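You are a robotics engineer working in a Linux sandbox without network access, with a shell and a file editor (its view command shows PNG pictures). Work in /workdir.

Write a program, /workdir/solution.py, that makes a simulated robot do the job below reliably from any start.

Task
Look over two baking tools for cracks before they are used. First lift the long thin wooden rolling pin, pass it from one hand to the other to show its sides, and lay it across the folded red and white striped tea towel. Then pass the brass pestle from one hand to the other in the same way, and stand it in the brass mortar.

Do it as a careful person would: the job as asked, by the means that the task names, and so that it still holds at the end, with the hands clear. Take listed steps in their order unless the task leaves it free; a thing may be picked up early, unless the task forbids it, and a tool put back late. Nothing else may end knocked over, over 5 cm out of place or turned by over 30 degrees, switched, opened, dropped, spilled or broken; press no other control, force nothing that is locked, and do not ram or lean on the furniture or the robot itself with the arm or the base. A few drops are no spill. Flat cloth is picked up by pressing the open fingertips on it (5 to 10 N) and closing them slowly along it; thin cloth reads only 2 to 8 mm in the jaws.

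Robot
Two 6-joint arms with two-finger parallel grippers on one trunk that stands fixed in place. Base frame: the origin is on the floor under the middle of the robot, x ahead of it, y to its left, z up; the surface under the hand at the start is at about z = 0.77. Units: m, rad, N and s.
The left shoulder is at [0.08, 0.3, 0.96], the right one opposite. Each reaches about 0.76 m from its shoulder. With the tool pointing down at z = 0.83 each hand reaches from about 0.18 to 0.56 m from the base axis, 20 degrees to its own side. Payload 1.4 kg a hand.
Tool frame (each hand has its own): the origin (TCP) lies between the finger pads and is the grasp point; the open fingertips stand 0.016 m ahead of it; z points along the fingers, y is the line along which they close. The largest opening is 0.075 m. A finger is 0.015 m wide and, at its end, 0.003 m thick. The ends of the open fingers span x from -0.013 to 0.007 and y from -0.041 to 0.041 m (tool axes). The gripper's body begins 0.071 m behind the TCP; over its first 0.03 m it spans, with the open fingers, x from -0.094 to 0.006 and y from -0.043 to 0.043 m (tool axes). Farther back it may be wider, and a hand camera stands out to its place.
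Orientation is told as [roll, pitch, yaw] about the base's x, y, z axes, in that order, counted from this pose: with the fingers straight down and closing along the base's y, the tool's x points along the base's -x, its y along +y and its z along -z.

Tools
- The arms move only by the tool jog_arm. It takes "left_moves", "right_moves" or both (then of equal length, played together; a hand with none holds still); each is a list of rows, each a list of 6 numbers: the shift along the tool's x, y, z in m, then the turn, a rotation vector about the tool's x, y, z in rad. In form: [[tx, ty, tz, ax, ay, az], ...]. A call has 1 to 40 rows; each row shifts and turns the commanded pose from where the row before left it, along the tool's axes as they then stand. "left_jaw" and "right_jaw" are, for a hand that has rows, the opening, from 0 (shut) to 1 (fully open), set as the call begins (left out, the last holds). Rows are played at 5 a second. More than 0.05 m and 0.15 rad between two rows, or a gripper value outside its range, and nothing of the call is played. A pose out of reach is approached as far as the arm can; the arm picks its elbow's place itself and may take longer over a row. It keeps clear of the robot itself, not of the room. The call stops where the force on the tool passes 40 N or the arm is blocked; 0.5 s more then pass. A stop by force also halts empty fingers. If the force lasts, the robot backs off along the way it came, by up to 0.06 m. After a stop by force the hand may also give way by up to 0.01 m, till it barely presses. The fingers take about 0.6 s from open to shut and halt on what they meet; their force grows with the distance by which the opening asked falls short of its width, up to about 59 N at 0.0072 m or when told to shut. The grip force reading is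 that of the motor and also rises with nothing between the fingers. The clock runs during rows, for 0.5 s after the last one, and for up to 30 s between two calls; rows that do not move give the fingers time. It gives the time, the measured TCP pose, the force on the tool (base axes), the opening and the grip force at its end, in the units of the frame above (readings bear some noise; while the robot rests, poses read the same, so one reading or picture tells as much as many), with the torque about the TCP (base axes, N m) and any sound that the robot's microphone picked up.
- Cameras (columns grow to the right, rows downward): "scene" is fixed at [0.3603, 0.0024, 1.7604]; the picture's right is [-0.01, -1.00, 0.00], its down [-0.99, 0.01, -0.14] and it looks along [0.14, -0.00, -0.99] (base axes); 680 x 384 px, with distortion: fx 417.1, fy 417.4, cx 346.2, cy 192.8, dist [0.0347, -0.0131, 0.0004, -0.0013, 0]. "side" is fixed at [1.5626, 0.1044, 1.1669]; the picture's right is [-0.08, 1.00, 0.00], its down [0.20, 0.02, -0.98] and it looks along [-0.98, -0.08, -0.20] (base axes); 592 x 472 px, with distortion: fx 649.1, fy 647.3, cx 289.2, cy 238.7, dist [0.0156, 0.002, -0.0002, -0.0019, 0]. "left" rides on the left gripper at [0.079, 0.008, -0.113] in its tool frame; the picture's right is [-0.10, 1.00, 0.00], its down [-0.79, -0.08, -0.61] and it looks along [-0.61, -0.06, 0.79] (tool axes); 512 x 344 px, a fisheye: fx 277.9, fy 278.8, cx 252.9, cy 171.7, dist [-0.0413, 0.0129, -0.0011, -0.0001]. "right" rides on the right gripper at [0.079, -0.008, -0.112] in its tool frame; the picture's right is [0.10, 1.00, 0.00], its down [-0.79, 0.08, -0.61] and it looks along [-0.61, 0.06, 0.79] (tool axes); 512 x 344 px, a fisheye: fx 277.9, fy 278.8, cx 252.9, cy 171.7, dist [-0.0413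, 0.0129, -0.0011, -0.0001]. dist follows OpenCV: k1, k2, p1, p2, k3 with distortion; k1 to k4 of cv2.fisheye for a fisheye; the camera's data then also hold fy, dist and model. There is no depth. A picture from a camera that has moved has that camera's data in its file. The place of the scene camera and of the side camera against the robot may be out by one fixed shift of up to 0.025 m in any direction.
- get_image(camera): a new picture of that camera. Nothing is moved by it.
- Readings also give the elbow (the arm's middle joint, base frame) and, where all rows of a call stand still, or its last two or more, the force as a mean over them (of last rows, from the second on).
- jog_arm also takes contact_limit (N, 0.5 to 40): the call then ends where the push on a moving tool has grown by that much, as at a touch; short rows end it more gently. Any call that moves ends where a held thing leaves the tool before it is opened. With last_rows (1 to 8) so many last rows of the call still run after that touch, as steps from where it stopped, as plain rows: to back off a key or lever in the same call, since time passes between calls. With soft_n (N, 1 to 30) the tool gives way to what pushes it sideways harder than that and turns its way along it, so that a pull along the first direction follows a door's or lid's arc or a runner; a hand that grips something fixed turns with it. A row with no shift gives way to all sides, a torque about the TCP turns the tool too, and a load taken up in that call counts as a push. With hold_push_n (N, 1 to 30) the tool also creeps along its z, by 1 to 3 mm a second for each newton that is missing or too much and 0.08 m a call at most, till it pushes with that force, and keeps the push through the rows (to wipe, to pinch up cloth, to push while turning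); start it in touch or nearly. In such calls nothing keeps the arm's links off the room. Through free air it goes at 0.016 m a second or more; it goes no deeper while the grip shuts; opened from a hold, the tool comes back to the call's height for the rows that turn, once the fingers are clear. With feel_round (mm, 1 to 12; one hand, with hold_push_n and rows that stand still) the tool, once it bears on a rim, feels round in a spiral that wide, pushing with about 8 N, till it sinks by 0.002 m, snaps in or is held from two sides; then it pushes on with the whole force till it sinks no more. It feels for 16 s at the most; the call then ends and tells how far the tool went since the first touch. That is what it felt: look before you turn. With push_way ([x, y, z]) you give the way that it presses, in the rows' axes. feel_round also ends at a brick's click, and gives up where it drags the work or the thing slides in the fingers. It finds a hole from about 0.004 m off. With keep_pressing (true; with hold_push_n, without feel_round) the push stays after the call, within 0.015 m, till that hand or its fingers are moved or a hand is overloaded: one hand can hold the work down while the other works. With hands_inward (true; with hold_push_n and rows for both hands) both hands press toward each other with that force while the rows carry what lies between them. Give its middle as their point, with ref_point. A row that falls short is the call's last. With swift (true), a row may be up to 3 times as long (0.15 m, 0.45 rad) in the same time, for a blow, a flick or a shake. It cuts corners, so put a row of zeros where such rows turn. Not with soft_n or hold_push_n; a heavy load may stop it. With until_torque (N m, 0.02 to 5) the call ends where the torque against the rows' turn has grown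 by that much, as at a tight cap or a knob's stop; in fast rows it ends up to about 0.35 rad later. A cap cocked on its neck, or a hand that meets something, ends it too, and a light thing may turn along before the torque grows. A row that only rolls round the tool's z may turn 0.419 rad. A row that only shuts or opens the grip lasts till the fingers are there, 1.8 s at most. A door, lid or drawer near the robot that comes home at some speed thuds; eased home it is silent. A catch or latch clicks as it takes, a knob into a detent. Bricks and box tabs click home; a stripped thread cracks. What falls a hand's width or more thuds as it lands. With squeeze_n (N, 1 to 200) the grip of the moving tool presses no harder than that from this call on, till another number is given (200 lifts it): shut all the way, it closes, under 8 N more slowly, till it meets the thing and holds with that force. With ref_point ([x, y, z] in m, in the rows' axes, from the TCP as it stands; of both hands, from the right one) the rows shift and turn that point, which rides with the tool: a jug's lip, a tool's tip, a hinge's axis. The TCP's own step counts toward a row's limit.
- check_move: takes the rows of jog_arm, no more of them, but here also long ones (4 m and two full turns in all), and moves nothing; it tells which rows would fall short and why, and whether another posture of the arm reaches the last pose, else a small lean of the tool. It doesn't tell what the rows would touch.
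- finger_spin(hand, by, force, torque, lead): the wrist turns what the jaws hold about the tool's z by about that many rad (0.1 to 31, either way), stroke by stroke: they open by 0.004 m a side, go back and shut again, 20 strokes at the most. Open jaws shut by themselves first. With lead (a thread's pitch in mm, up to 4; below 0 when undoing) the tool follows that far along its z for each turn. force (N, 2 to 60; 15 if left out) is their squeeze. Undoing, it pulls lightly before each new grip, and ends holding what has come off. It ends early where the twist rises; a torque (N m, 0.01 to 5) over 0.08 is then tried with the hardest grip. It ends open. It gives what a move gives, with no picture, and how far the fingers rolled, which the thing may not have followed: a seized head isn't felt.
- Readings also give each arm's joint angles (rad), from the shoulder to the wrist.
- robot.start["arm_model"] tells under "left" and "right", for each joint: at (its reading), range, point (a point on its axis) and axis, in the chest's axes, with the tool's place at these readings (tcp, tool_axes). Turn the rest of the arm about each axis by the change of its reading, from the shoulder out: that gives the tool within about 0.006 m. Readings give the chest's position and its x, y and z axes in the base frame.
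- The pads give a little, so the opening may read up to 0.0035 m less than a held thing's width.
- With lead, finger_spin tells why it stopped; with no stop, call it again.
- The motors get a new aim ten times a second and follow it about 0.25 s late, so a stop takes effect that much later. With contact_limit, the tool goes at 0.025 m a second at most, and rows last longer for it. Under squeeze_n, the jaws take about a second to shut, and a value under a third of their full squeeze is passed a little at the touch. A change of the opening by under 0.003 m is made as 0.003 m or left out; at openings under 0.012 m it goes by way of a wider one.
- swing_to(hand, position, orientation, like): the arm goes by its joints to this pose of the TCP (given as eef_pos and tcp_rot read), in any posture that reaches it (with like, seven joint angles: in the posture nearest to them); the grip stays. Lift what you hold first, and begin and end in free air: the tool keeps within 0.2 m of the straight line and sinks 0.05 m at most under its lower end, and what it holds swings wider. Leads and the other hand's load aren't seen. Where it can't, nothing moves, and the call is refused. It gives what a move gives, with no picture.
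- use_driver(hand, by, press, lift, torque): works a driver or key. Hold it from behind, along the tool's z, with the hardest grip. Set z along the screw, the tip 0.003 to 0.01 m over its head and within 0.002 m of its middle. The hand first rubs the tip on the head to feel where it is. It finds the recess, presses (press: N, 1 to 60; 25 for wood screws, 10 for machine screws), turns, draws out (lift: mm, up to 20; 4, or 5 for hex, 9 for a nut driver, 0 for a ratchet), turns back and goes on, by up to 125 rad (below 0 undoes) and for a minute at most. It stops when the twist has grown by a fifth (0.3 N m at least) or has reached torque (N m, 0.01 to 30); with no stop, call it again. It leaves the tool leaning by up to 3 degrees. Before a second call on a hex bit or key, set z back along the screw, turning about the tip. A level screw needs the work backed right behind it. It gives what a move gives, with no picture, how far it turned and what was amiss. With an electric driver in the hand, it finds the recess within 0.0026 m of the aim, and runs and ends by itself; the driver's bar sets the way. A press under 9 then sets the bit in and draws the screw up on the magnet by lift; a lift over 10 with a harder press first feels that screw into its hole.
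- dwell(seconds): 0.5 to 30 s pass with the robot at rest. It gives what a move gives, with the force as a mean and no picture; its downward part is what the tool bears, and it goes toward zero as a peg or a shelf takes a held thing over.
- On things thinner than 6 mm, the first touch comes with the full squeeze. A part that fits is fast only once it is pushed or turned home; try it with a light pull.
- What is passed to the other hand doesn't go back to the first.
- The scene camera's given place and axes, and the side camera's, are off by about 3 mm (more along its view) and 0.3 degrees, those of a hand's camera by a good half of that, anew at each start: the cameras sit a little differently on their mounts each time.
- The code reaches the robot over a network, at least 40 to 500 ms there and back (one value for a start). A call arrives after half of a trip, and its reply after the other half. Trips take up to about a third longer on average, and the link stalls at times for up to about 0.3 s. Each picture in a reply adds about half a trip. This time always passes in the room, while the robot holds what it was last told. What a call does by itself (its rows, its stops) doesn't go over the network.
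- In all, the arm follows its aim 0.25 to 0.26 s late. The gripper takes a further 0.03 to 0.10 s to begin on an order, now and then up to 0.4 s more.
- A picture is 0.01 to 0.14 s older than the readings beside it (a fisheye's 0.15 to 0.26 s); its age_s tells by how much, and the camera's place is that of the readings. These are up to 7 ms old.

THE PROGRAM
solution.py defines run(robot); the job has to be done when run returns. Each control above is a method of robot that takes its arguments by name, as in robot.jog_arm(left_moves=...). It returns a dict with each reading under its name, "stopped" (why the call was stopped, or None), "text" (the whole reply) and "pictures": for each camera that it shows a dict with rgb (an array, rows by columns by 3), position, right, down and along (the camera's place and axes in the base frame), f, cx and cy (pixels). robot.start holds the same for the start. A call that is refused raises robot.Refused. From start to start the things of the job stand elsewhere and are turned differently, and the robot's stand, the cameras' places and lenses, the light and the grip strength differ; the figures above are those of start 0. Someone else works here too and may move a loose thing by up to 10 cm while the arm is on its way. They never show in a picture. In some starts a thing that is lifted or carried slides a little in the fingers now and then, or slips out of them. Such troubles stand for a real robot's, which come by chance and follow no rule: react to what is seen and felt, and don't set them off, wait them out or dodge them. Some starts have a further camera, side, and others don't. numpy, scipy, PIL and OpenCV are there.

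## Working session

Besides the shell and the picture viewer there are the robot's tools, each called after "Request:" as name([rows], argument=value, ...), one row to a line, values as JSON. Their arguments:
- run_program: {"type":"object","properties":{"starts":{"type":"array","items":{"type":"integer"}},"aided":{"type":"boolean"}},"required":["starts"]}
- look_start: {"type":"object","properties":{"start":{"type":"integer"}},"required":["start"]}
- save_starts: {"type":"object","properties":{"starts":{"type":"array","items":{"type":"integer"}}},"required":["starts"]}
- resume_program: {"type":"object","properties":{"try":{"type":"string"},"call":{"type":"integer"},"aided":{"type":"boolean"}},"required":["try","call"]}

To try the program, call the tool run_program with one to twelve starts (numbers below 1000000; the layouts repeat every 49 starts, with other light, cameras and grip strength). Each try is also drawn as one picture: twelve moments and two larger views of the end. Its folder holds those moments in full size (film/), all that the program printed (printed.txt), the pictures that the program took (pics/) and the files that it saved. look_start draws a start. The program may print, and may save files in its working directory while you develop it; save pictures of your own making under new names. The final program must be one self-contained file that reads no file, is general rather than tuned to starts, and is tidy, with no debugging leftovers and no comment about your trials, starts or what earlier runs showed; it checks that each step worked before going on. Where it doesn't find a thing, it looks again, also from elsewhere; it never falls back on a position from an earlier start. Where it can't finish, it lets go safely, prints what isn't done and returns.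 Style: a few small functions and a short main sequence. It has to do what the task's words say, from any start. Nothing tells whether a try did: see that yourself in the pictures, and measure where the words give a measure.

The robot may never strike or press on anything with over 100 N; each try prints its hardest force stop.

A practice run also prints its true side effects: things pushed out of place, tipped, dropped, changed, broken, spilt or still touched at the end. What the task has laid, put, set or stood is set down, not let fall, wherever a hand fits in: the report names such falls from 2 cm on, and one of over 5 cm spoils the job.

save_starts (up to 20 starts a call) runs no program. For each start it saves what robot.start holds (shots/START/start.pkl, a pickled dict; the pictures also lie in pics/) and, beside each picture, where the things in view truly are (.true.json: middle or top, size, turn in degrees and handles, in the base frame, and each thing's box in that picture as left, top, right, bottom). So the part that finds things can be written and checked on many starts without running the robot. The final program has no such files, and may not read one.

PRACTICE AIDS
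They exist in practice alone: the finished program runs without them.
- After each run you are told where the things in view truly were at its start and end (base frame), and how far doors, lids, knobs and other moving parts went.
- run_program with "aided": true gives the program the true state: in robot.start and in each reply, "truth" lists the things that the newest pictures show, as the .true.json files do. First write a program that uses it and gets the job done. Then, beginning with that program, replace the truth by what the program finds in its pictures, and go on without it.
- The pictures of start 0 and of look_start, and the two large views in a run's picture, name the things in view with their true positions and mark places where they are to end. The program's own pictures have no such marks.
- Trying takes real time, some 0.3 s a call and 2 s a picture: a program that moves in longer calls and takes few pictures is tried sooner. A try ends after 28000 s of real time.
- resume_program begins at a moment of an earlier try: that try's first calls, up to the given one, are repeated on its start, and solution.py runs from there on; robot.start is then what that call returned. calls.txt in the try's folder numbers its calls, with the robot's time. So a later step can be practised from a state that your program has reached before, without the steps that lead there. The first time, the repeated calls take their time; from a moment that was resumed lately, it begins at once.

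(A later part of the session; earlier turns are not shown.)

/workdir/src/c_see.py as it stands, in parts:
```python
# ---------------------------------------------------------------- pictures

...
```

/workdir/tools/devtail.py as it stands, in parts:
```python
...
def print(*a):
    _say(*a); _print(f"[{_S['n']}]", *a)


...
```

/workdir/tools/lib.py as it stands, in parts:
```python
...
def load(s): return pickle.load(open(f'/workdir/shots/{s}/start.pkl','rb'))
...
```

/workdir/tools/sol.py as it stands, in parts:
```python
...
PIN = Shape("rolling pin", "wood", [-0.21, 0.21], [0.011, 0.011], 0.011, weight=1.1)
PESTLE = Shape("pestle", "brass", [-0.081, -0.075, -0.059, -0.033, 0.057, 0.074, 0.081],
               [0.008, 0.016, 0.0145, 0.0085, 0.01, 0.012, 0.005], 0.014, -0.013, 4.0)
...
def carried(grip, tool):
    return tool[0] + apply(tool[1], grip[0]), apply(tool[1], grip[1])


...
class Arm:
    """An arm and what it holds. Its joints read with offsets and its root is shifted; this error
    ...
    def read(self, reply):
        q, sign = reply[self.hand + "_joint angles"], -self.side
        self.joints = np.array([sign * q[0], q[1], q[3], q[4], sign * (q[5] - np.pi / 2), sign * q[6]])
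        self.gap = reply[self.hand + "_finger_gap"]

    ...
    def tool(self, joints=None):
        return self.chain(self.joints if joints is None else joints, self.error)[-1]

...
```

View /workdir/runs/009_start0/film.png

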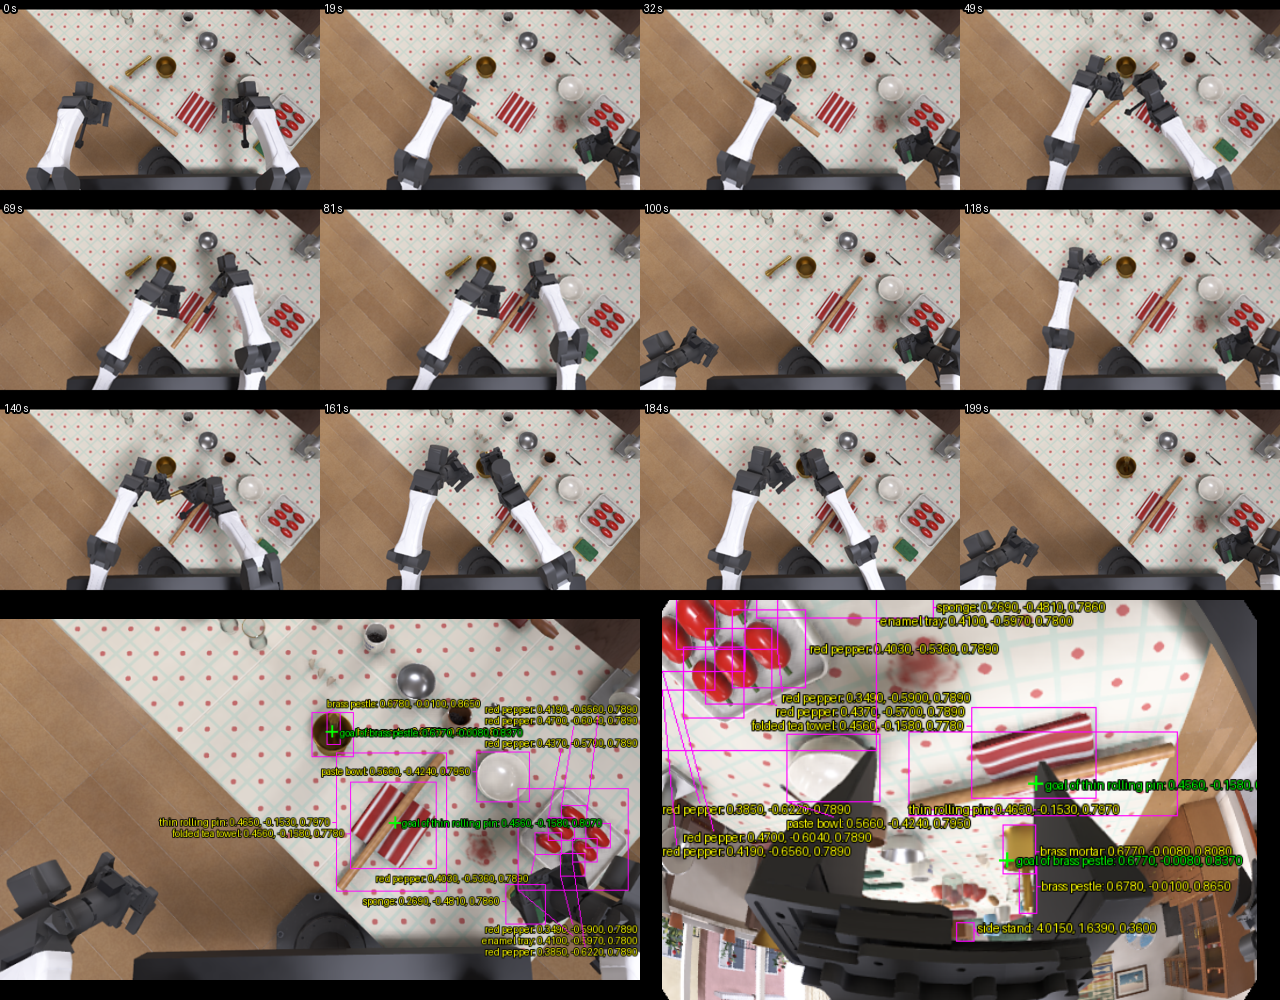

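```bash
cd /workdir && cat runs/009_start0/dev.txt; du -sh runs/009_start0
```

```text
[  0   0.0] register [-14.2  -8.7   1.9][-2.4  3.5 -7.8]
[  0   0.0] register [-12.7  -5.6  -1.4][-0.8  1.5 -6.1]
[  0   0.0] plan_route left to[297. 388. 969.] worst0.7
[  1   2.6] plan_route right to[ 283. -400.  967.] worst1.0
[  3   0.0] register [-9.5  9.7 12.5][0.6 0.4 0.2]
[  4   0.0] register [ 1.2  0.  -0.8][ 1.1  0.6 -0. ]
[  5   0.0] find mor[661 -15 807] err[ 0.   0.  -0.6] tilt0 | tea[ 438 -168  778]h50 s0.0 err[-2.6 -2.5  0.5] tilt0 | rol[452 103 780]h54 s-0.1 err[ 1.3 -1.  -0.8] tilt0 | pes[683 125 784]h-53 s-0.1 err[-0.6 -1.5 -0.3] tilt91
[  5   0.0] plan_take left 4.4
[  5   0.0] plan_goal right 14.3 st114 ln11.8 w1 off[0. 0. 0.]
[  5   0.0] plan_take right 4.8
[  5   0.0] plan_goal left 14.7 st117 ln17.5 w-1 off[-0.  0.  0.]
[  5   0.0] plan_take left 4.4
[  5   0.0] plan_route left to[457. 113. 877.] worst0.0
[  7   0.0] register [16.6  4.  -2.1][-0.5  0.1  0.2]
[  8   0.0] check_place 1.2 rol[453 103 779]h53 s-0.1 err[ 1.8 -0.6 -1.8] tilt0
[  8   0.0] plan_take left 4.0
[  9  23.4] slide left miss[2.3 0.5 3.2][-0.  -0.7  0.1] F[-4.5  1.9 -0.9]
[ 11  26.8] slide left miss[0.3 0.1 2.3][ 0.2 -0.2  0.1] F[0.5 1.3 3.4]
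[ 12  28.8] clasp left gap21.0 st3 ln15.3 w-1 off[2.5 0.  9.2] rol[455 102 779]h54 s-0.1 err[-0.4  1.1 -1.8] tilt1
[ 13  32.5] slide left miss[-1.1 -1.1 -3.7][0.1 0.4 0.1] F[-5.4  1.8 -3.7]
[ 13  32.5] plan_goal right 14.3 st114 ln11.8 w1 off[0. 0. 0.]
[ 13  32.5] plan_route left to[499.  12. 905.] worst0.1
[ 14  38.4] plan_route right to[511. -78. 989.] worst0.0
[ 16   0.0] register [-0.5  0.5 -1.2][ 0.5 -0.2  0.1]
[ 17   0.0] register [-5.7 -4.2  2.1][ 0.2 -0.4 -0.1]
[ 18   0.0] fit rol m0.89
[ 18   0.0] check_grip left gap21.0 st-3 ln15.4 w1 off[2.3 1.1 8.2] rol[501   7 901]h-51 s23.0 err[-2.   1.6 -3.4] tilt42
[ 19  47.1] slide right miss[-1.3  1.2  0.4][0.1 0.  0.1] F[-6.  -3.7 -1.7]
[ 20  48.9] slide right miss[-2.1 -1.   0.7][-0.1 -0.1 -0.2] F[-4.7 -1.5 -0.2]
[ 21  51.0] clasp right gap21.3 st115 ln11.9 w1 off[ 0.3 -0.   1.6] rol[502   7 901]h-51 s23.1 err[-2.4  2.1 -3.2] tilt42
[ 23  55.7] slide left miss[1.5 0.8 2.9][ 0.3 -1.  -0.1] F[-9.6  0.6 -2.1]
[ 23  55.7] plan_route left to[292. 394. 977.] worst0.1
[ 24  59.0] plan_goal right 13.8 st115 ln11.9 w1 off[ 0.3 -0.   1.6]
[ 24  59.0] plan_goal right 13.8 st115 ln11.9 w1 off[ 0.3 -0.   1.6]
[ 24  59.0] plan_route right to[ 523. -237.  889.] worst0.0
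[ 25  63.6] plan_route left to[468. -33. 927.] worst0.0
[ 27   0.0] register [-0.3  1.5 -2.6][-0.2 -0.1 -0. ]
[ 28   0.0] register [-0.5  5.  -1.6][0.1 0.1 0.1]
[ 29   0.0] fit rol m0.89
[ 29   0.0] check_grip right gap21.3 st111 ln11.8 w1 off[0.3 1.2 1.4] rol[ 438 -166  887]h-39 s0.7 err[-2.   2.  -1.2] tilt77
[ 29   0.0] find tea[ 445 -158  778]h50 s0.0 err[4.9 7.5 0.5] tilt0
[ 29   0.0] check_place 12.5 tea[ 445 -158  778]h50 s0.0 err[4.9 7.5 0.5] tilt0
[ 29   0.0] plan_goal right 13.5 st111 ln11.8 w1 off[0.3 1.2 1.4]
[ 30  75.1] slide right miss[1.5 0.2 3.2][-0.1 -1.   0.2] F[-5.7 -0.3  0. ]
[ 32  78.5] slide right miss[-0.1 -1.2 -1.1][-0.2 -0.1 -0.2] F[-3.4  0.4 -0.5]
[ 36  84.4] touch_down miss[ 1.5 -0.9 -3.3] F[-0.1  0.2  3.5] right gap21.3 st111 ln11.8 w1 off[0.3 1.2 1.4] rol[ 447 -158  795]h-39 s-0.0 err[-1.3  2.5 -1.3] tilt78
[ 37   0.0] register [-0.9  0.1  0.8][-0.1 -0.1 -0.1]
[ 38   0.0] register [ 0.   1.4 -0.7][-0.  -0.1  0. ]
[ 39   0.0] find tea[ 445 -155  778]h50 s0.0 err[ 4.9 10.   0.5] tilt0
[ 39   0.0] check_place 2.5 tea[ 445 -155  778]h50 s0.0 err[ 4.9 10.   0.5] tilt0
[ 41  91.5] slide right miss[-0.8  0.  -5.5][-0.   0.5  0.1] F[-1.2 -0.9 -2.3]
[ 41  91.5] plan_route left to[290. 396. 975.] worst0.0
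[ 42  95.3] plan_route right to[ 282. -402.  966.] worst0.0
[ 44   0.0] register [ 7.8 -6.  -6.8][-1.4  0.1 -1.7]
[ 45   0.0] register [2.9 2.  0.5][ 0.5  0.1 -0. ]
[ 46   0.0] find mor[660 -16 808] err[-1.4 -1.   0.1] tilt0 | tea[ 435 -168  778]h50 s0.0 err[-5.1 -2.5  0.5] tilt0 | rol[ 449 -160  797]h141 s0.2 err[-0.4  0.3  0.5] tilt81 | pes[683 125 784]h-52 s-0.2 err[-0.7 -2.  -0.4] tilt91
[ 46   0.0] plan_take left 6.1
[ 46   0.0] plan_goal right 1.5 st47 ln-19.9 w1 off[0. 0. 0.]
[ 46   0.0] plan_take right inf
[ 46   0.0] plan_goal left 1.5 st47 ln-19.8 w1 off[0. 0. 0.]
[ 46   0.0] plan_take left 6.1
[ 46   0.0] plan_route left to[651. 161. 873.] worst0.0
[ 48   0.0] register [-6.3  2.6 -0.5][ 0.6 -0.2  1.4]
[ 49   0.0] check_place 0.7 pes[683 125 784]h-52 s-0.4 err[-1.2 -2.   0.2] tilt91
[ 49   0.0] plan_take left 5.6
[ 50 112.9] slide left miss[-1.5 -2.  -2.5][ 0.1  0.2 -0.3] F[ 5.7 -1.3  0. ]
[ 52 116.2] slide left miss[ 0.6 -0.7 -2.1][0.2 0.1 0.2] F[-9.9  2.4  0.2]
[ 53 118.4] clasp left gap17.7 st-20 ln43.2 w1 off[1.2 0.  1.3] pes[683 125 784]h-52 s-0.4 err[ 0.4 -1.5  0.2] tilt91
[ 54 121.9] slide left miss[-0.8  2.6 -3.8][0.6 0.9 0.3] F[-1.9 -0.3 -4.7]
[ 54 121.9] plan_goal right 1.5 st47 ln-19.9 w1 off[-0.  0. -0.]
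[ 54 121.9] plan_route left to[498. -24. 900.] worst0.0
[ 55 126.2] plan_route right to[ 484. -118.  950.] worst0.0
[ 57   0.0] register [ 4.3  3.2 -0.7][ 0.5 -0.4  0.5]
[ 58   0.0] register [-0.9 -3.2 -1.8][-0.3 -0.1 -0.7]
[ 59   0.0] fit pes m0.94
[ 59   0.0] check_grip left gap17.7 st-24 ln44.1 w1 off[3.1 1.9 3.2] pes[510 -42 892]h-69 s5.2 err[ 0.3 -1.7 -1.1] tilt84
[ 60 134.7] slide right miss[-1.5 -0.2  0.4][-0.2 -0.1 -0.2] F[-3.9 -1.3 -0.5]
[ 62 137.8] slide right miss[1.5 1.7 0.6][ 0.1 -0.2  0.2] F[-4.4 -1.6  0.5]
[ 63 139.9] clasp right gap23.2 st46 ln-19.9 w1 off[ 0.7  0.  -1.8] pes[512 -41 894]h-69 s5.2 err[ 1.8 -1.1  1.5] tilt84
[ 65 144.2] slide left miss[1.7 1.1 4.6][ 0.  -0.8  0.1] F[-14.1   1.3  -3.3]
[ 65 144.2] plan_route left to[291. 393. 974.] worst0.0
[ 66 147.7] plan_goal right 1.2 st46 ln-19.9 w1 off[ 0.7  0.  -1.8]
[ 66 147.7] plan_goal right 1.2 st46 ln-19.9 w1 off[ 0.7  0.  -1.8]
[ 66 147.7] plan_route right to[ 654.  -18. 1004.] worst0.0
[ 67 155.5] plan_route left to[575. 101. 977.] worst0.0
[ 69   0.0] register none
[ 70   0.0] register [-4.  -1.3 -0.7][-0.1 -0.2 -0.1]
[ 71   0.0] fit pes m0.97
[ 71   0.0] check_grip right gap23.2 st49 ln-43.3 w1 off[-3.5 -1.5  3.6] pes[673 -14 966]h-165 s67.3 err[ 1.6 -5.7 -0.6] tilt23
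[ 71   0.0] check_place 2.4 mor[661 -17 806] err[-0.4 -2.1 -1.7] tilt0
[ 71   0.0] plan_goal right 6.4 st49 ln-43.3 w1 off[-3.5 -1.5  3.6]
[ 71   0.0] plan_route right to[615. -35. 999.] worst0.2
[ 72 165.0] plan_route left to[566.  93. 975.] worst0.0
[ 74   0.0] register [-7.9  4.4 -2.5][-0.   0.4  0.4]
[ 75   0.0] register [-0.6  0.4 -0.6][ 0.1 -0.   0.2]
[ 76   0.0] fit pes m0.97
[ 76   0.0] check_grip right gap23.2 st49 ln-44.0 w1 off[-4.8 -0.7  4.9] pes[613 -29 955]h-165 s88.4 err[-1.1 -1.3 -0.3] tilt1
[ 76   0.0] check_place 0.4 mor[661 -17 806] err[-0.5 -1.7 -1.8] tilt0
[ 76   0.0] plan_goal right 8.2 st49 ln-44.0 w1 off[-4.8 -0.7  4.9]
[ 77 171.7] slide right miss[-5.3 -1.   0.1][-0.5  1.3  0.3] F[ 7.   3.1 -1.2]
[ 81 178.1] slide right miss[ -1.4  -1.1 -11.2][-0.4  0.9 -0.2] F[ 2.8  1.7 -3.7]
[ 84 182.4] touch_down miss[ 4.5  1.3 -4.4] F[ 2.5  1.5 -1.2] right gap23.2 st49 ln-44.0 w1 off[-4.8 -0.7  4.9] pes[658 -19 864]h-156 s86.6 err[ 0.4  0.5 -1.3] tilt3
[ 85   0.0] register [-1.  -1.2 -0.3][-0.1  0.1 -0.1]
[ 86   0.0] register [-0.8  0.5 -0.7][ 0.1 -0.1  0.1]
[ 87   0.0] check_place 1.1 mor[660 -16 807] err[-1.1 -0.9 -1.4] tilt0
[ 89 189.7] slide right miss[ 0.3  2.5 -2.8][-0.2  0.2  0.2] F[11.8  4.8  3.1]
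[ 89 189.7] plan_route left to[291. 393. 973.] worst0.0
[ 90 193.1] plan_route right to[ 282. -403.  966.] worst0.0
[ 92   0.0] register [ 2.9 -9.2 -3.2][-0.7 -0.4 -0.8]
[ 93   0.0] register [ 2.7  3.3 -0. ][ 0.3 -0.4 -0.1]
[ 94   0.0] find mor[660 -16 808] err[-1.2 -0.9  0.2] tilt0 | tea[ 435 -168  778]h50 s0.0 err[-5.1 -2.5  0.5] tilt0 | rol[ 448 -159  797]h141 s0.1 err[-0.6  0.6  0.3] tilt81 | pes[660 -19 864]h-106 s89.5 err[-2.5 -2.5 -0.8] tilt0
41M	runs/009_start0
```

```bash
cd /workdir && ls runs/009_start0/pics | tr '\n' ' '; cat > tools/lp.py <<'EOF'
# lp.py run out cols scale n1 n2 ... : montage of logged pictures
import sys,pickle,cv2,numpy as np
log=pickle.load(open(f'/workdir/runs/{sys.argv[1]}/log.pkl','rb')); cols=int(sys.argv[3]); sc=float(sys.argv[4]); ims=[]
for n in map(int,sys.argv[5:]):
    e=[x for x in log if x.get('n')==n][0]; c=e['args']['camera']; im=e['reply']['pictures'][c]['rgb'][...,::-1].copy()
    im=cv2.resize(im,None,fx=sc,fy=sc,interpolation=cv2.INTER_CUBIC); cv2.putText(im,f'{n} {c}',(4,16),0,0.6,(0,255,0),2); ims.append(im)
H=max(i.shape[0] for i in ims); W=max(i.shape[1] for i in ims); o=np.zeros((-(-len(ims)//cols)*H,cols*W,3),np.uint8)
for k,i in enumerate(ims): o[k//cols*H:k//cols*H+i.shape[0],k%cols*W:k%cols*W+i.shape[1]]=i
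cv2.imwrite('/workdir/view/'+sys.argv[2]+'.png',o)
EOF
python tools/lp.py 009_start0 a 2 1.6 57 58 69 70 85 86
```

```text
000_left.json 000_left.png 000_right.json 000_right.png 000_scene.json 000_scene.png 000_side.json 000_side.png 003_left.json 003_left.png 005_right.json 005_right.png 006_scene.json 006_scene.png 009_left.json 009_left.png 010_scene.json 010_scene.png 021_left.json 021_left.png 022_right.json 022_right.png 023_scene.json 023_scene.png 035_right.json 035_right.png 036_left.json 036_left.png 038_scene.json 038_scene.png 048_right.json 048_right.png 049_left.json 049_left.png 050_scene.json 050_scene.png 057_left.json 057_left.png 058_right.json 058_right.png 059_scene.json 059_scene.png 062_left.json 062_left.png 063_scene.json 063_scene.png 073_left.json 073_left.png 074_right.json 074_right.png 075_scene.json 075_scene.png 088_right.json 088_right.png 089_left.json 089_left.png 090_scene.json 090_scene.png 093_right.json 093_right.png 094_left.json 094_left.png 095_scene.json 095_scene.png 105_right.json 105_right.png 106_left.json 106_left.png 107_scene.json 107_scene.png 113_left.json 113_left.png 114_right.json 114_right.png 115_scene.json 115_scene.png 
```

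View /workdir/view/a.png

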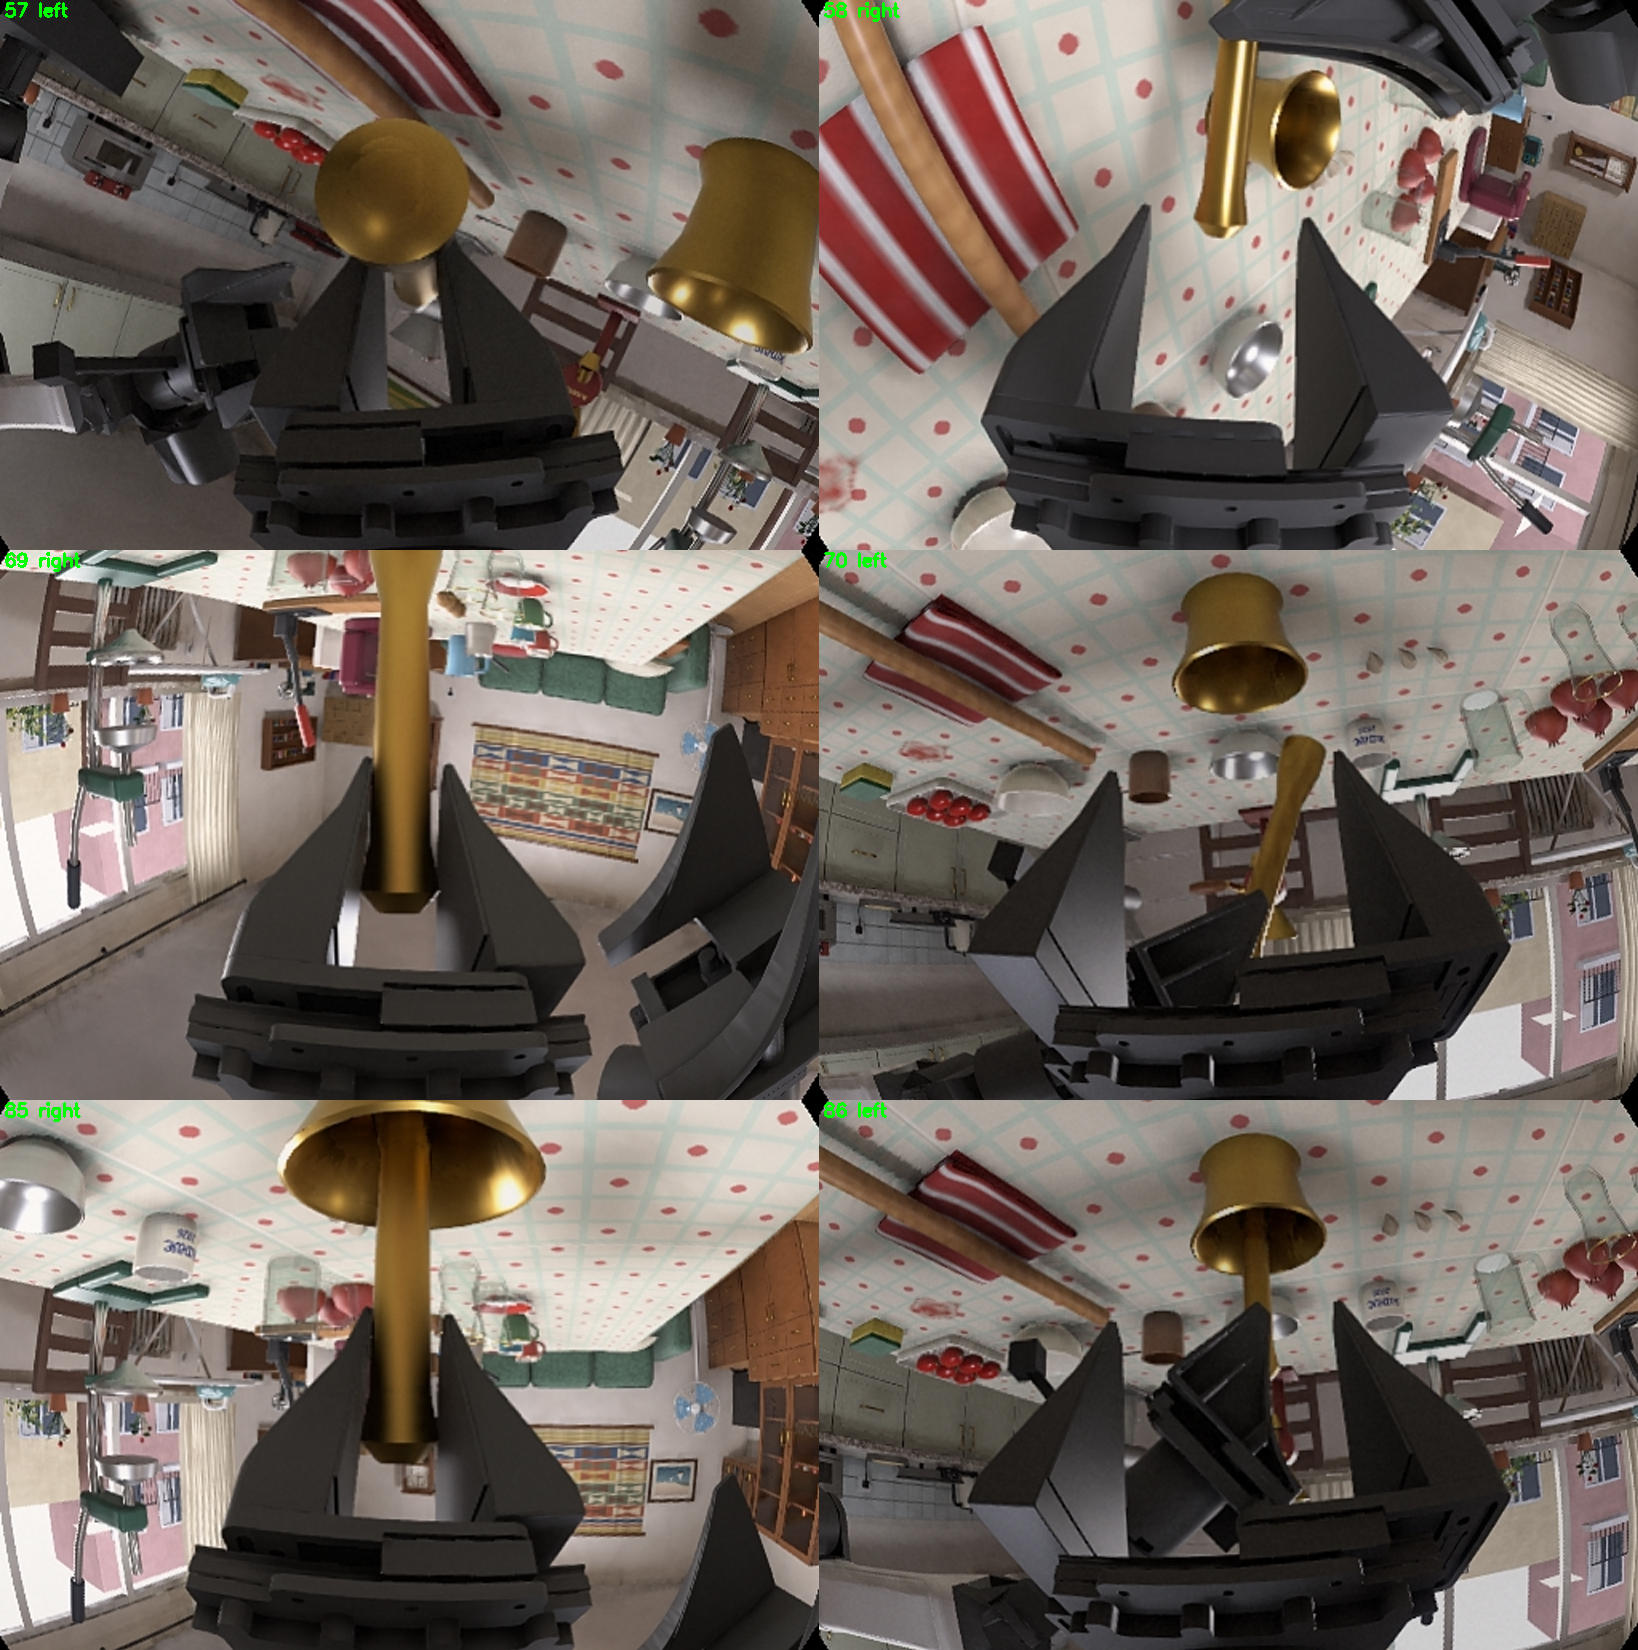

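```bash
cd /workdir && cat > tools/t_lag.py <<'EOF'
import sys,pickle; sys.path.insert(0,'tools')
from sol import *
np.set_printoptions(precision=0,suppress=True,linewidth=200)
SH={s.name:s for s in (PIN,PESTLE)}
def rows(run):
    log=pickle.load(open(f'runs/{run}/log.pkl','rb')); st=log[0]['reply']; arms=[Arm('left',st),Arm('right',st)]
    for e in log:
        if e['kind']!='jog': continue
        for i,a in enumerate(arms):
            before=a.joints; a.read(e['reply'])
            if a.hand+'_moves' not in e['args'] or len(e['args'][a.hand+'_moves'])==40: continue
            lever=np.zeros(6); ld=e['load'][i]
            if ld:
                sh=SH[ld[0]]; m,ax=carried(ld[1],a.tool(a.joints+1e-3*np.r_[np.zeros((1,6)),np.eye(6)])); h=(m+sh.balance*ax)[:,2]; lever=sh.weight*(h[1:]-h[0])/1e-3
            yield e['n'],a.hand,e['aim'][i]-a.joints,a.joints-before,lever,a.joints,e['reply'][a.hand+'_force']
if __name__=='__main__':
    for n,h,lag,d,lever,q,F in rows(sys.argv[1]): print(n,h[0],'lag',lag*1000,'moved',d*1000,'tq',lever*100,'q',q*100)
EOF
python tools/t_lag.py 009_start0
```

```text
1 l lag [10. -3.  4. -4. 11. 10.] moved [ 494. -650.  401.   23.  357.  964.] tq [0. 0. 0. 0. 0. 0.] q [ 49. -18. 203. 106.  36.  97.]
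2 r lag [-2. -5.  4.  1. -5. -3.] moved [-504. -648.  400.   14. -374. -969.] tq [0. 0. 0. 0. 0. 0.] q [-50. -18. 203. 106. -37. -97.]
6 l lag [-1.  9. -5.  2. -5.  1.] moved [-896.  912. -815.   96. -141.  712.] tq [0. 0. 0. 0. 0. 0.] q [-41.  73. 121. 116.  22. 168.]
9 l lag [-3. 11. -6.  7.  5. -0.] moved [-10.  24. -51.  78.   2. -12.] tq [0. 0. 0. 0. 0. 0.] q [-42.  75. 116. 124.  22. 167.]
10 l lag [-2. 10. 11. -9.  5.  0.] moved [ -26.   96.  198. -291.    2.  -26.] tq [0. 0. 0. 0. 0. 0.] q [-44.  85. 136.  95.  22. 164.]
11 l lag [ -0.  15.  13. -13.  10.   3.] moved [0. 0. 1. 0. 0. 0.] tq [0. 0. 0. 0. 0. 0.] q [-44.  85. 136.  95.  22. 164.]
12 l lag [-0. 15. 14. -6. 10.  3.] moved [ 0.  0. -1. -7.  0.  0.] tq [0. 0. 0. 0. 0. 0.] q [-44.  85. 136.  94.  22. 164.]
13 l lag [  5. -18. -14.   8.  -1.   6.] moved [   8. -108. -241.  358.    0.    7.] tq [  0. -47. -28.   0.  -0.   0.] q [-44.  74. 112. 130.  22. 165.]
14 l lag [  3.   1.   2. -16.  25.  -9.] moved [   93.   270.  -351.  -274.   635. -1318.] tq [  0. -55. -31.  -3.  13.  -3.] q [-34. 101.  77. 102.  86.  33.]
15 r lag [ 3.  9. -7. -9.  8.  1.] moved [1017.  433. -266. -845.  726. 2020.] tq [0. 0. 0. 0. 0. 0.] q [ 52.  25. 177.  21.  36. 104.]
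19 r lag [-5.  8. -9. -4. -1. -2.] moved [ -7.  61. -35. -25.  -9.  -2.] tq [0. 0. 0. 0. 0. 0.] q [ 51.  31. 173.  19.  35. 104.]
20 r lag [ -5.  15. -20.  -0.  -8.  -4.] moved [ -50.  191. -118.  -85.  -33.  -33.] tq [0. 0. 0. 0. 0. 0.] q [ 46.  50. 161.  10.  32. 101.]
21 r lag [-3. 10. -7. -5. -4. -0.] moved [ -2.   5. -13.   5.  -4.  -4.] tq [0. 0. 0. 0. 0. 0.] q [ 46.  51. 160.  11.  31. 100.]
22 l lag [ 3. -3.  4. -5. 16. -5.] moved [  0.   2.   0. -11.   9.  -2.] tq [0. 0. 0. 0. 0. 0.] q [-34. 102.  77. 101.  87.  33.]
23 l lag [ 4. 10. -3.  5. 12. -1.] moved [ 117.  -49. -127.  311.   15.  191.] tq [0. 0. 0. 0. 0. 0.] q [-22.  97.  64. 132.  88.  52.]
24 l lag [ 5. -7. 20. -6. -6.  3.] moved [  719. -1145.  1373.  -264.  -513.   457.] tq [0. 0. 0. 0. 0. 0.] q [ 49. -18. 201. 106.  37.  97.]
25 r lag [ -3.  11. -16.  16. -10.  -1.] moved [-318.  333. -638. 1040. -169. -294.] tq [  0. -41. -20.   8.  -9.   0.] q [ 14.  84.  96. 115.  14.  71.]
26 l lag [ -1.  11. -17.   8.   6.   3.] moved [-1054.  1127. -1349.   177.   199.    78.] tq [0. 0. 0. 0. 0. 0.] q [-56.  95.  67. 124.  57. 105.]
30 r lag [  1.  16. -26.  24.  -8.   5.] moved [  26.   49. -100.   56.    9.   21.] tq [  0. -43. -20.   8.  -9.   0.] q [ 17.  89.  86. 121.  15.  73.]
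31 r lag [ -7.   9.   3.  -2. -11.  -7.] moved [  -5.   57.  206. -252.    0.   -1.] tq [  0. -43. -19.   8.  -9.   0.] q [ 16.  95. 107.  96.  15.  73.]
32 r lag [ -6.  10.  -4.   4. -15.  -9.] moved [-7.  7.  4. -7. -2. -4.] tq [  0. -43. -19.   8.  -9.  -0.] q [ 16.  96. 107.  95.  15.  73.]
33 r lag [ -4.   8.   7.  -0. -15.  -9.] moved [ -2.   9.   1. -14.   0.   0.] tq [  0. -43. -19.   8.  -9.   0.] q [ 16.  96. 107.  94.  15.  73.]
34 r lag [ -6.   4.  11.  -6. -15.  -9.] moved [  2.  11.   7. -12.   0.   0.] tq [  0. -43. -19.   8.  -9.  -0.] q [ 16.  98. 108.  92.  15.  73.]
35 r lag [ -4.  11.  15. -14. -10.  -7.] moved [ -2.   1.   6. -10.  -5.  -2.] tq [  0. -43. -19.   8.  -9.   0.] q [ 16.  98. 109.  91.  15.  72.]
36 r lag [ -4.  17.  23. -28.  -8.  -6.] moved [ 0.  2.  1. -4. -2. -1.] tq [  0. -43. -19.   8.  -9.   0.] q [ 16.  98. 109.  91.  14.  72.]
40 r lag [ -4.   6.   5. -11.  -3.  -2.] moved [  0.  11.  18. -17.  -5.  -4.] tq [0. 0. 0. 0. 0. 0.] q [ 16.  99. 110.  89.  14.  72.]
41 r lag [  2. -11. -14.  10.   2.   4.] moved [  11.  -63. -222.  295.    0.    9.] tq [0. 0. 0. 0. 0. 0.] q [ 17.  93.  88. 119.  14.  73.]
42 l lag [  0.  -5.   7. -13.  -8. -10.] moved [ 1059. -1131.  1367.  -171.  -197.   -75.] tq [0. 0. 0. 0. 0. 0.] q [ 50. -18. 202. 107.  37.  98.]
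43 r lag [ -7. -12.  18. -12.  -5.  -7.] moved [ -658. -1100.  1131.  -122.  -505. -1698.] tq [0. 0. 0. 0. 0. 0.] q [-49. -17. 201. 106. -37. -97.]
47 l lag [ -1.  16. -32.  13.   8.  -4.] moved [ -647.  1224. -1261.  -390.    21.  -475.] tq [0. 0. 0. 0. 0. 0.] q [-15. 104.  76.  68.  39.  50.]
50 l lag [ 5.  0. -5. -2.  4. -2.] moved [  8.   7.   6. -29.  52.   6.] tq [0. 0. 0. 0. 0. 0.] q [-14. 105.  77.  65.  44.  51.]
51 l lag [ -5.  21. -17.   5.  -9.  -5.] moved [ -24.  235. -152. -115.  -10.  -28.] tq [0. 0. 0. 0. 0. 0.] q [-16. 129.  62.  53.  43.  48.]
52 l lag [-3.  8.  3. -2. -3. -2.] moved [ -5.  28. -28.  15. -14.  -6.] tq [0. 0. 0. 0. 0. 0.] q [-17. 131.  59.  55.  42.  48.]
53 l lag [-3.  3. 15. -8. -1. -2.] moved [  0.   5. -12.   6.  -2.   0.] tq [0. 0. 0. 0. 0. 0.] q [-17. 132.  58.  55.  42.  48.]
54 l lag [  2. -54.   3. -41.  19.   2.] moved [  33. -261.  103.  188.    9.   30.] tq [   0. -240. -148.  -48.   17.    0.] q [-14. 106.  68.  74.  43.  51.]
55 l lag [ -4. -41.   4. -23.  44. -12.] moved [-255.  -77.  228.   28.  482. -228.] tq [   0. -210. -122.  -21.   46.   -9.] q [-39.  98.  91.  77.  91.  28.]
56 r lag [  2.  12. -11.  -3.  -2.   2.] moved [ 700.  444.  -82. -904.  -22. 2227.] tq [0. 0. 0. 0. 0. 0.] q [ 20.  27. 194.  16. -39. 126.]
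60 r lag [ -2.  14. -16.   0.  -9.  -1.] moved [ -3.  71. -38. -25. -23.   7.] tq [0. 0. 0. 0. 0. 0.] q [ 20.  34. 190.  14. -41. 126.]
61 r lag [  1.  18. -18.   1.   5.  -0.] moved [  57.  194. -107. -108.   30.   47.] tq [0. 0. 0. 0. 0. 0.] q [ 26.  54. 179.   3. -38. 131.]
62 r lag [-1. 12. -9.  0.  7.  1.] moved [ -1.  17. -19.   5.   0.  -5.] tq [0. 0. 0. 0. 0. 0.] q [ 26.  55. 177.   3. -38. 131.]
63 r lag [-1. 12. -8.  2.  4. -4.] moved [ 0.  0. -1. -2.  3.  5.] tq [0. 0. 0. 0. 0. 0.] q [ 26.  55. 177.   3. -38. 131.]
64 l lag [ -2. -20.  -3. -12.  27. -10.] moved [ -2. -19.   3.  -9.  17.  -2.] tq [0. 0. 0. 0. 0. 0.] q [-39.  96.  92.  76.  93.  28.]
65 l lag [ 2.  8.  9. -4.  7. -0.] moved [ 112.   37. -326.  430.   35.  187.] tq [0. 0. 0. 0. 0. 0.] q [-28. 100.  59. 119.  96.  46.]
66 l lag [  3. -12.  25.  -8.  -4.   0.] moved [  777. -1170.  1417.  -126.  -594.   514.] tq [0. 0. 0. 0. 0. 0.] q [ 50. -17. 201. 106.  37.  98.]
67 r lag [  2. -11.  -4. -69.   5.  -5.] moved [  223.   190.  -668.   -28.   422. -1363.] tq [   0. -258. -186.  -85.    3.   -4.] q [ 48.  76. 110.   4.   7.  -7.]
68 l lag [-3.  9. -5.  0.  3. -6.] moved [ -782.  1006. -1313.   -73.    14.  -513.] tq [0. 0. 0. 0. 0. 0.] q [-29.  83.  71.  99.  38.  46.]
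72 r lag [ -4. -30.  17. -60.  -4.   2.] moved [ -21.  178. -580.  770.  -82.   35.] tq [   0. -246. -161.  -66.    1.   -2.] q [46. 94. 52. 80. -1. -4.]
73 l lag [-6. -2. 10. -1. -3.  2.] moved [-14.   3.   3.  21.  -7.   4.] tq [0. 0. 0. 0. 0. 0.] q [-30.  83.  71. 101.  38.  47.]
77 r lag [ -3. -39.  15. -74.   5.   3.] moved [-16.  -3.  16.   0.   2.  13.] tq [   0. -246. -161.  -65.    1.   -2.] q [44. 93. 55. 80. -1. -2.]
78 r lag [   1.  -80.   94. -111.    6.    3.] moved [   2.  286. -269.  -21.    2.    1.] tq [   0. -261. -162.  -66.    1.   -2.] q [ 44. 122.  28.  78.  -1.  -2.]
79 r lag [ -1. -54.  -1. -57.   3.   3.] moved [   2.  -79.  218. -142.    7.    2.] tq [   0. -261. -165.  -66.    2.   -2.] q [ 45. 114.  49.  64.   0.  -2.]
80 r lag [ -1. -35.  32. -78.   5.   3.] moved [  -2.    7. -129.   74.   -4.    0.] tq [   0. -264. -167.  -71.    1.   -2.] q [ 44. 115.  36.  72.  -0.  -2.]
81 r lag [ -1. -27. -19. -52.   3.   1.] moved [  0.  11.  84. -46.   4.   2.] tq [   0. -262. -165.  -66.    2.   -2.] q [ 44. 116.  45.  67.   0.  -2.]
82 r lag [ -1. -48.  24. -59.   1.   1.] moved [  0.   2.  17. -35.   2.   0.] tq [   0. -264. -167.  -67.    2.   -2.] q [ 44. 116.  47.  64.   0.  -2.]
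83 r lag [ -1. -42.  27. -59.   1.   1.] moved [  0. -21.  52. -40.   0.   0.] tq [   0. -264. -168.  -68.    2.   -2.] q [ 44. 114.  52.  60.   0.  -2.]
84 r lag [ -1. -30.  15. -44.   1.   1.] moved [  0. -23.  58. -49.   0.   0.] tq [   0. -265. -170.  -70.    2.   -2.] q [ 44. 112.  58.  55.   0.  -2.]
88 r lag [ -1. -28.  17. -34.   1.   1.] moved [  0.  -2.  -2. -10.   0.   0.] tq [0. 0. 0. 0. 0. 0.] q [ 44. 112.  57.  54.   0.  -2.]
89 r lag [ -4. -18.  20.  -1.  -1.   0.] moved [   4. -351.  375.  -19.    1.    0.] tq [0. 0. 0. 0. 0. 0.] q [45. 76. 95. 52.  0. -2.]
90 l lag [  3. -12.  11.  -9.   2.   3.] moved [  798. -1007.  1307.    61.   -12.   505.] tq [0. 0. 0. 0. 0. 0.] q [ 50. -17. 202. 107.  36.  97.]
91 r lag [ -5. -12.  14.  -2.  -4.   0.] moved [-941. -937. 1067.  546. -370. -958.] tq [0. 0. 0. 0. 0. 0.] q [-49. -17. 202. 106. -37. -98.]
```

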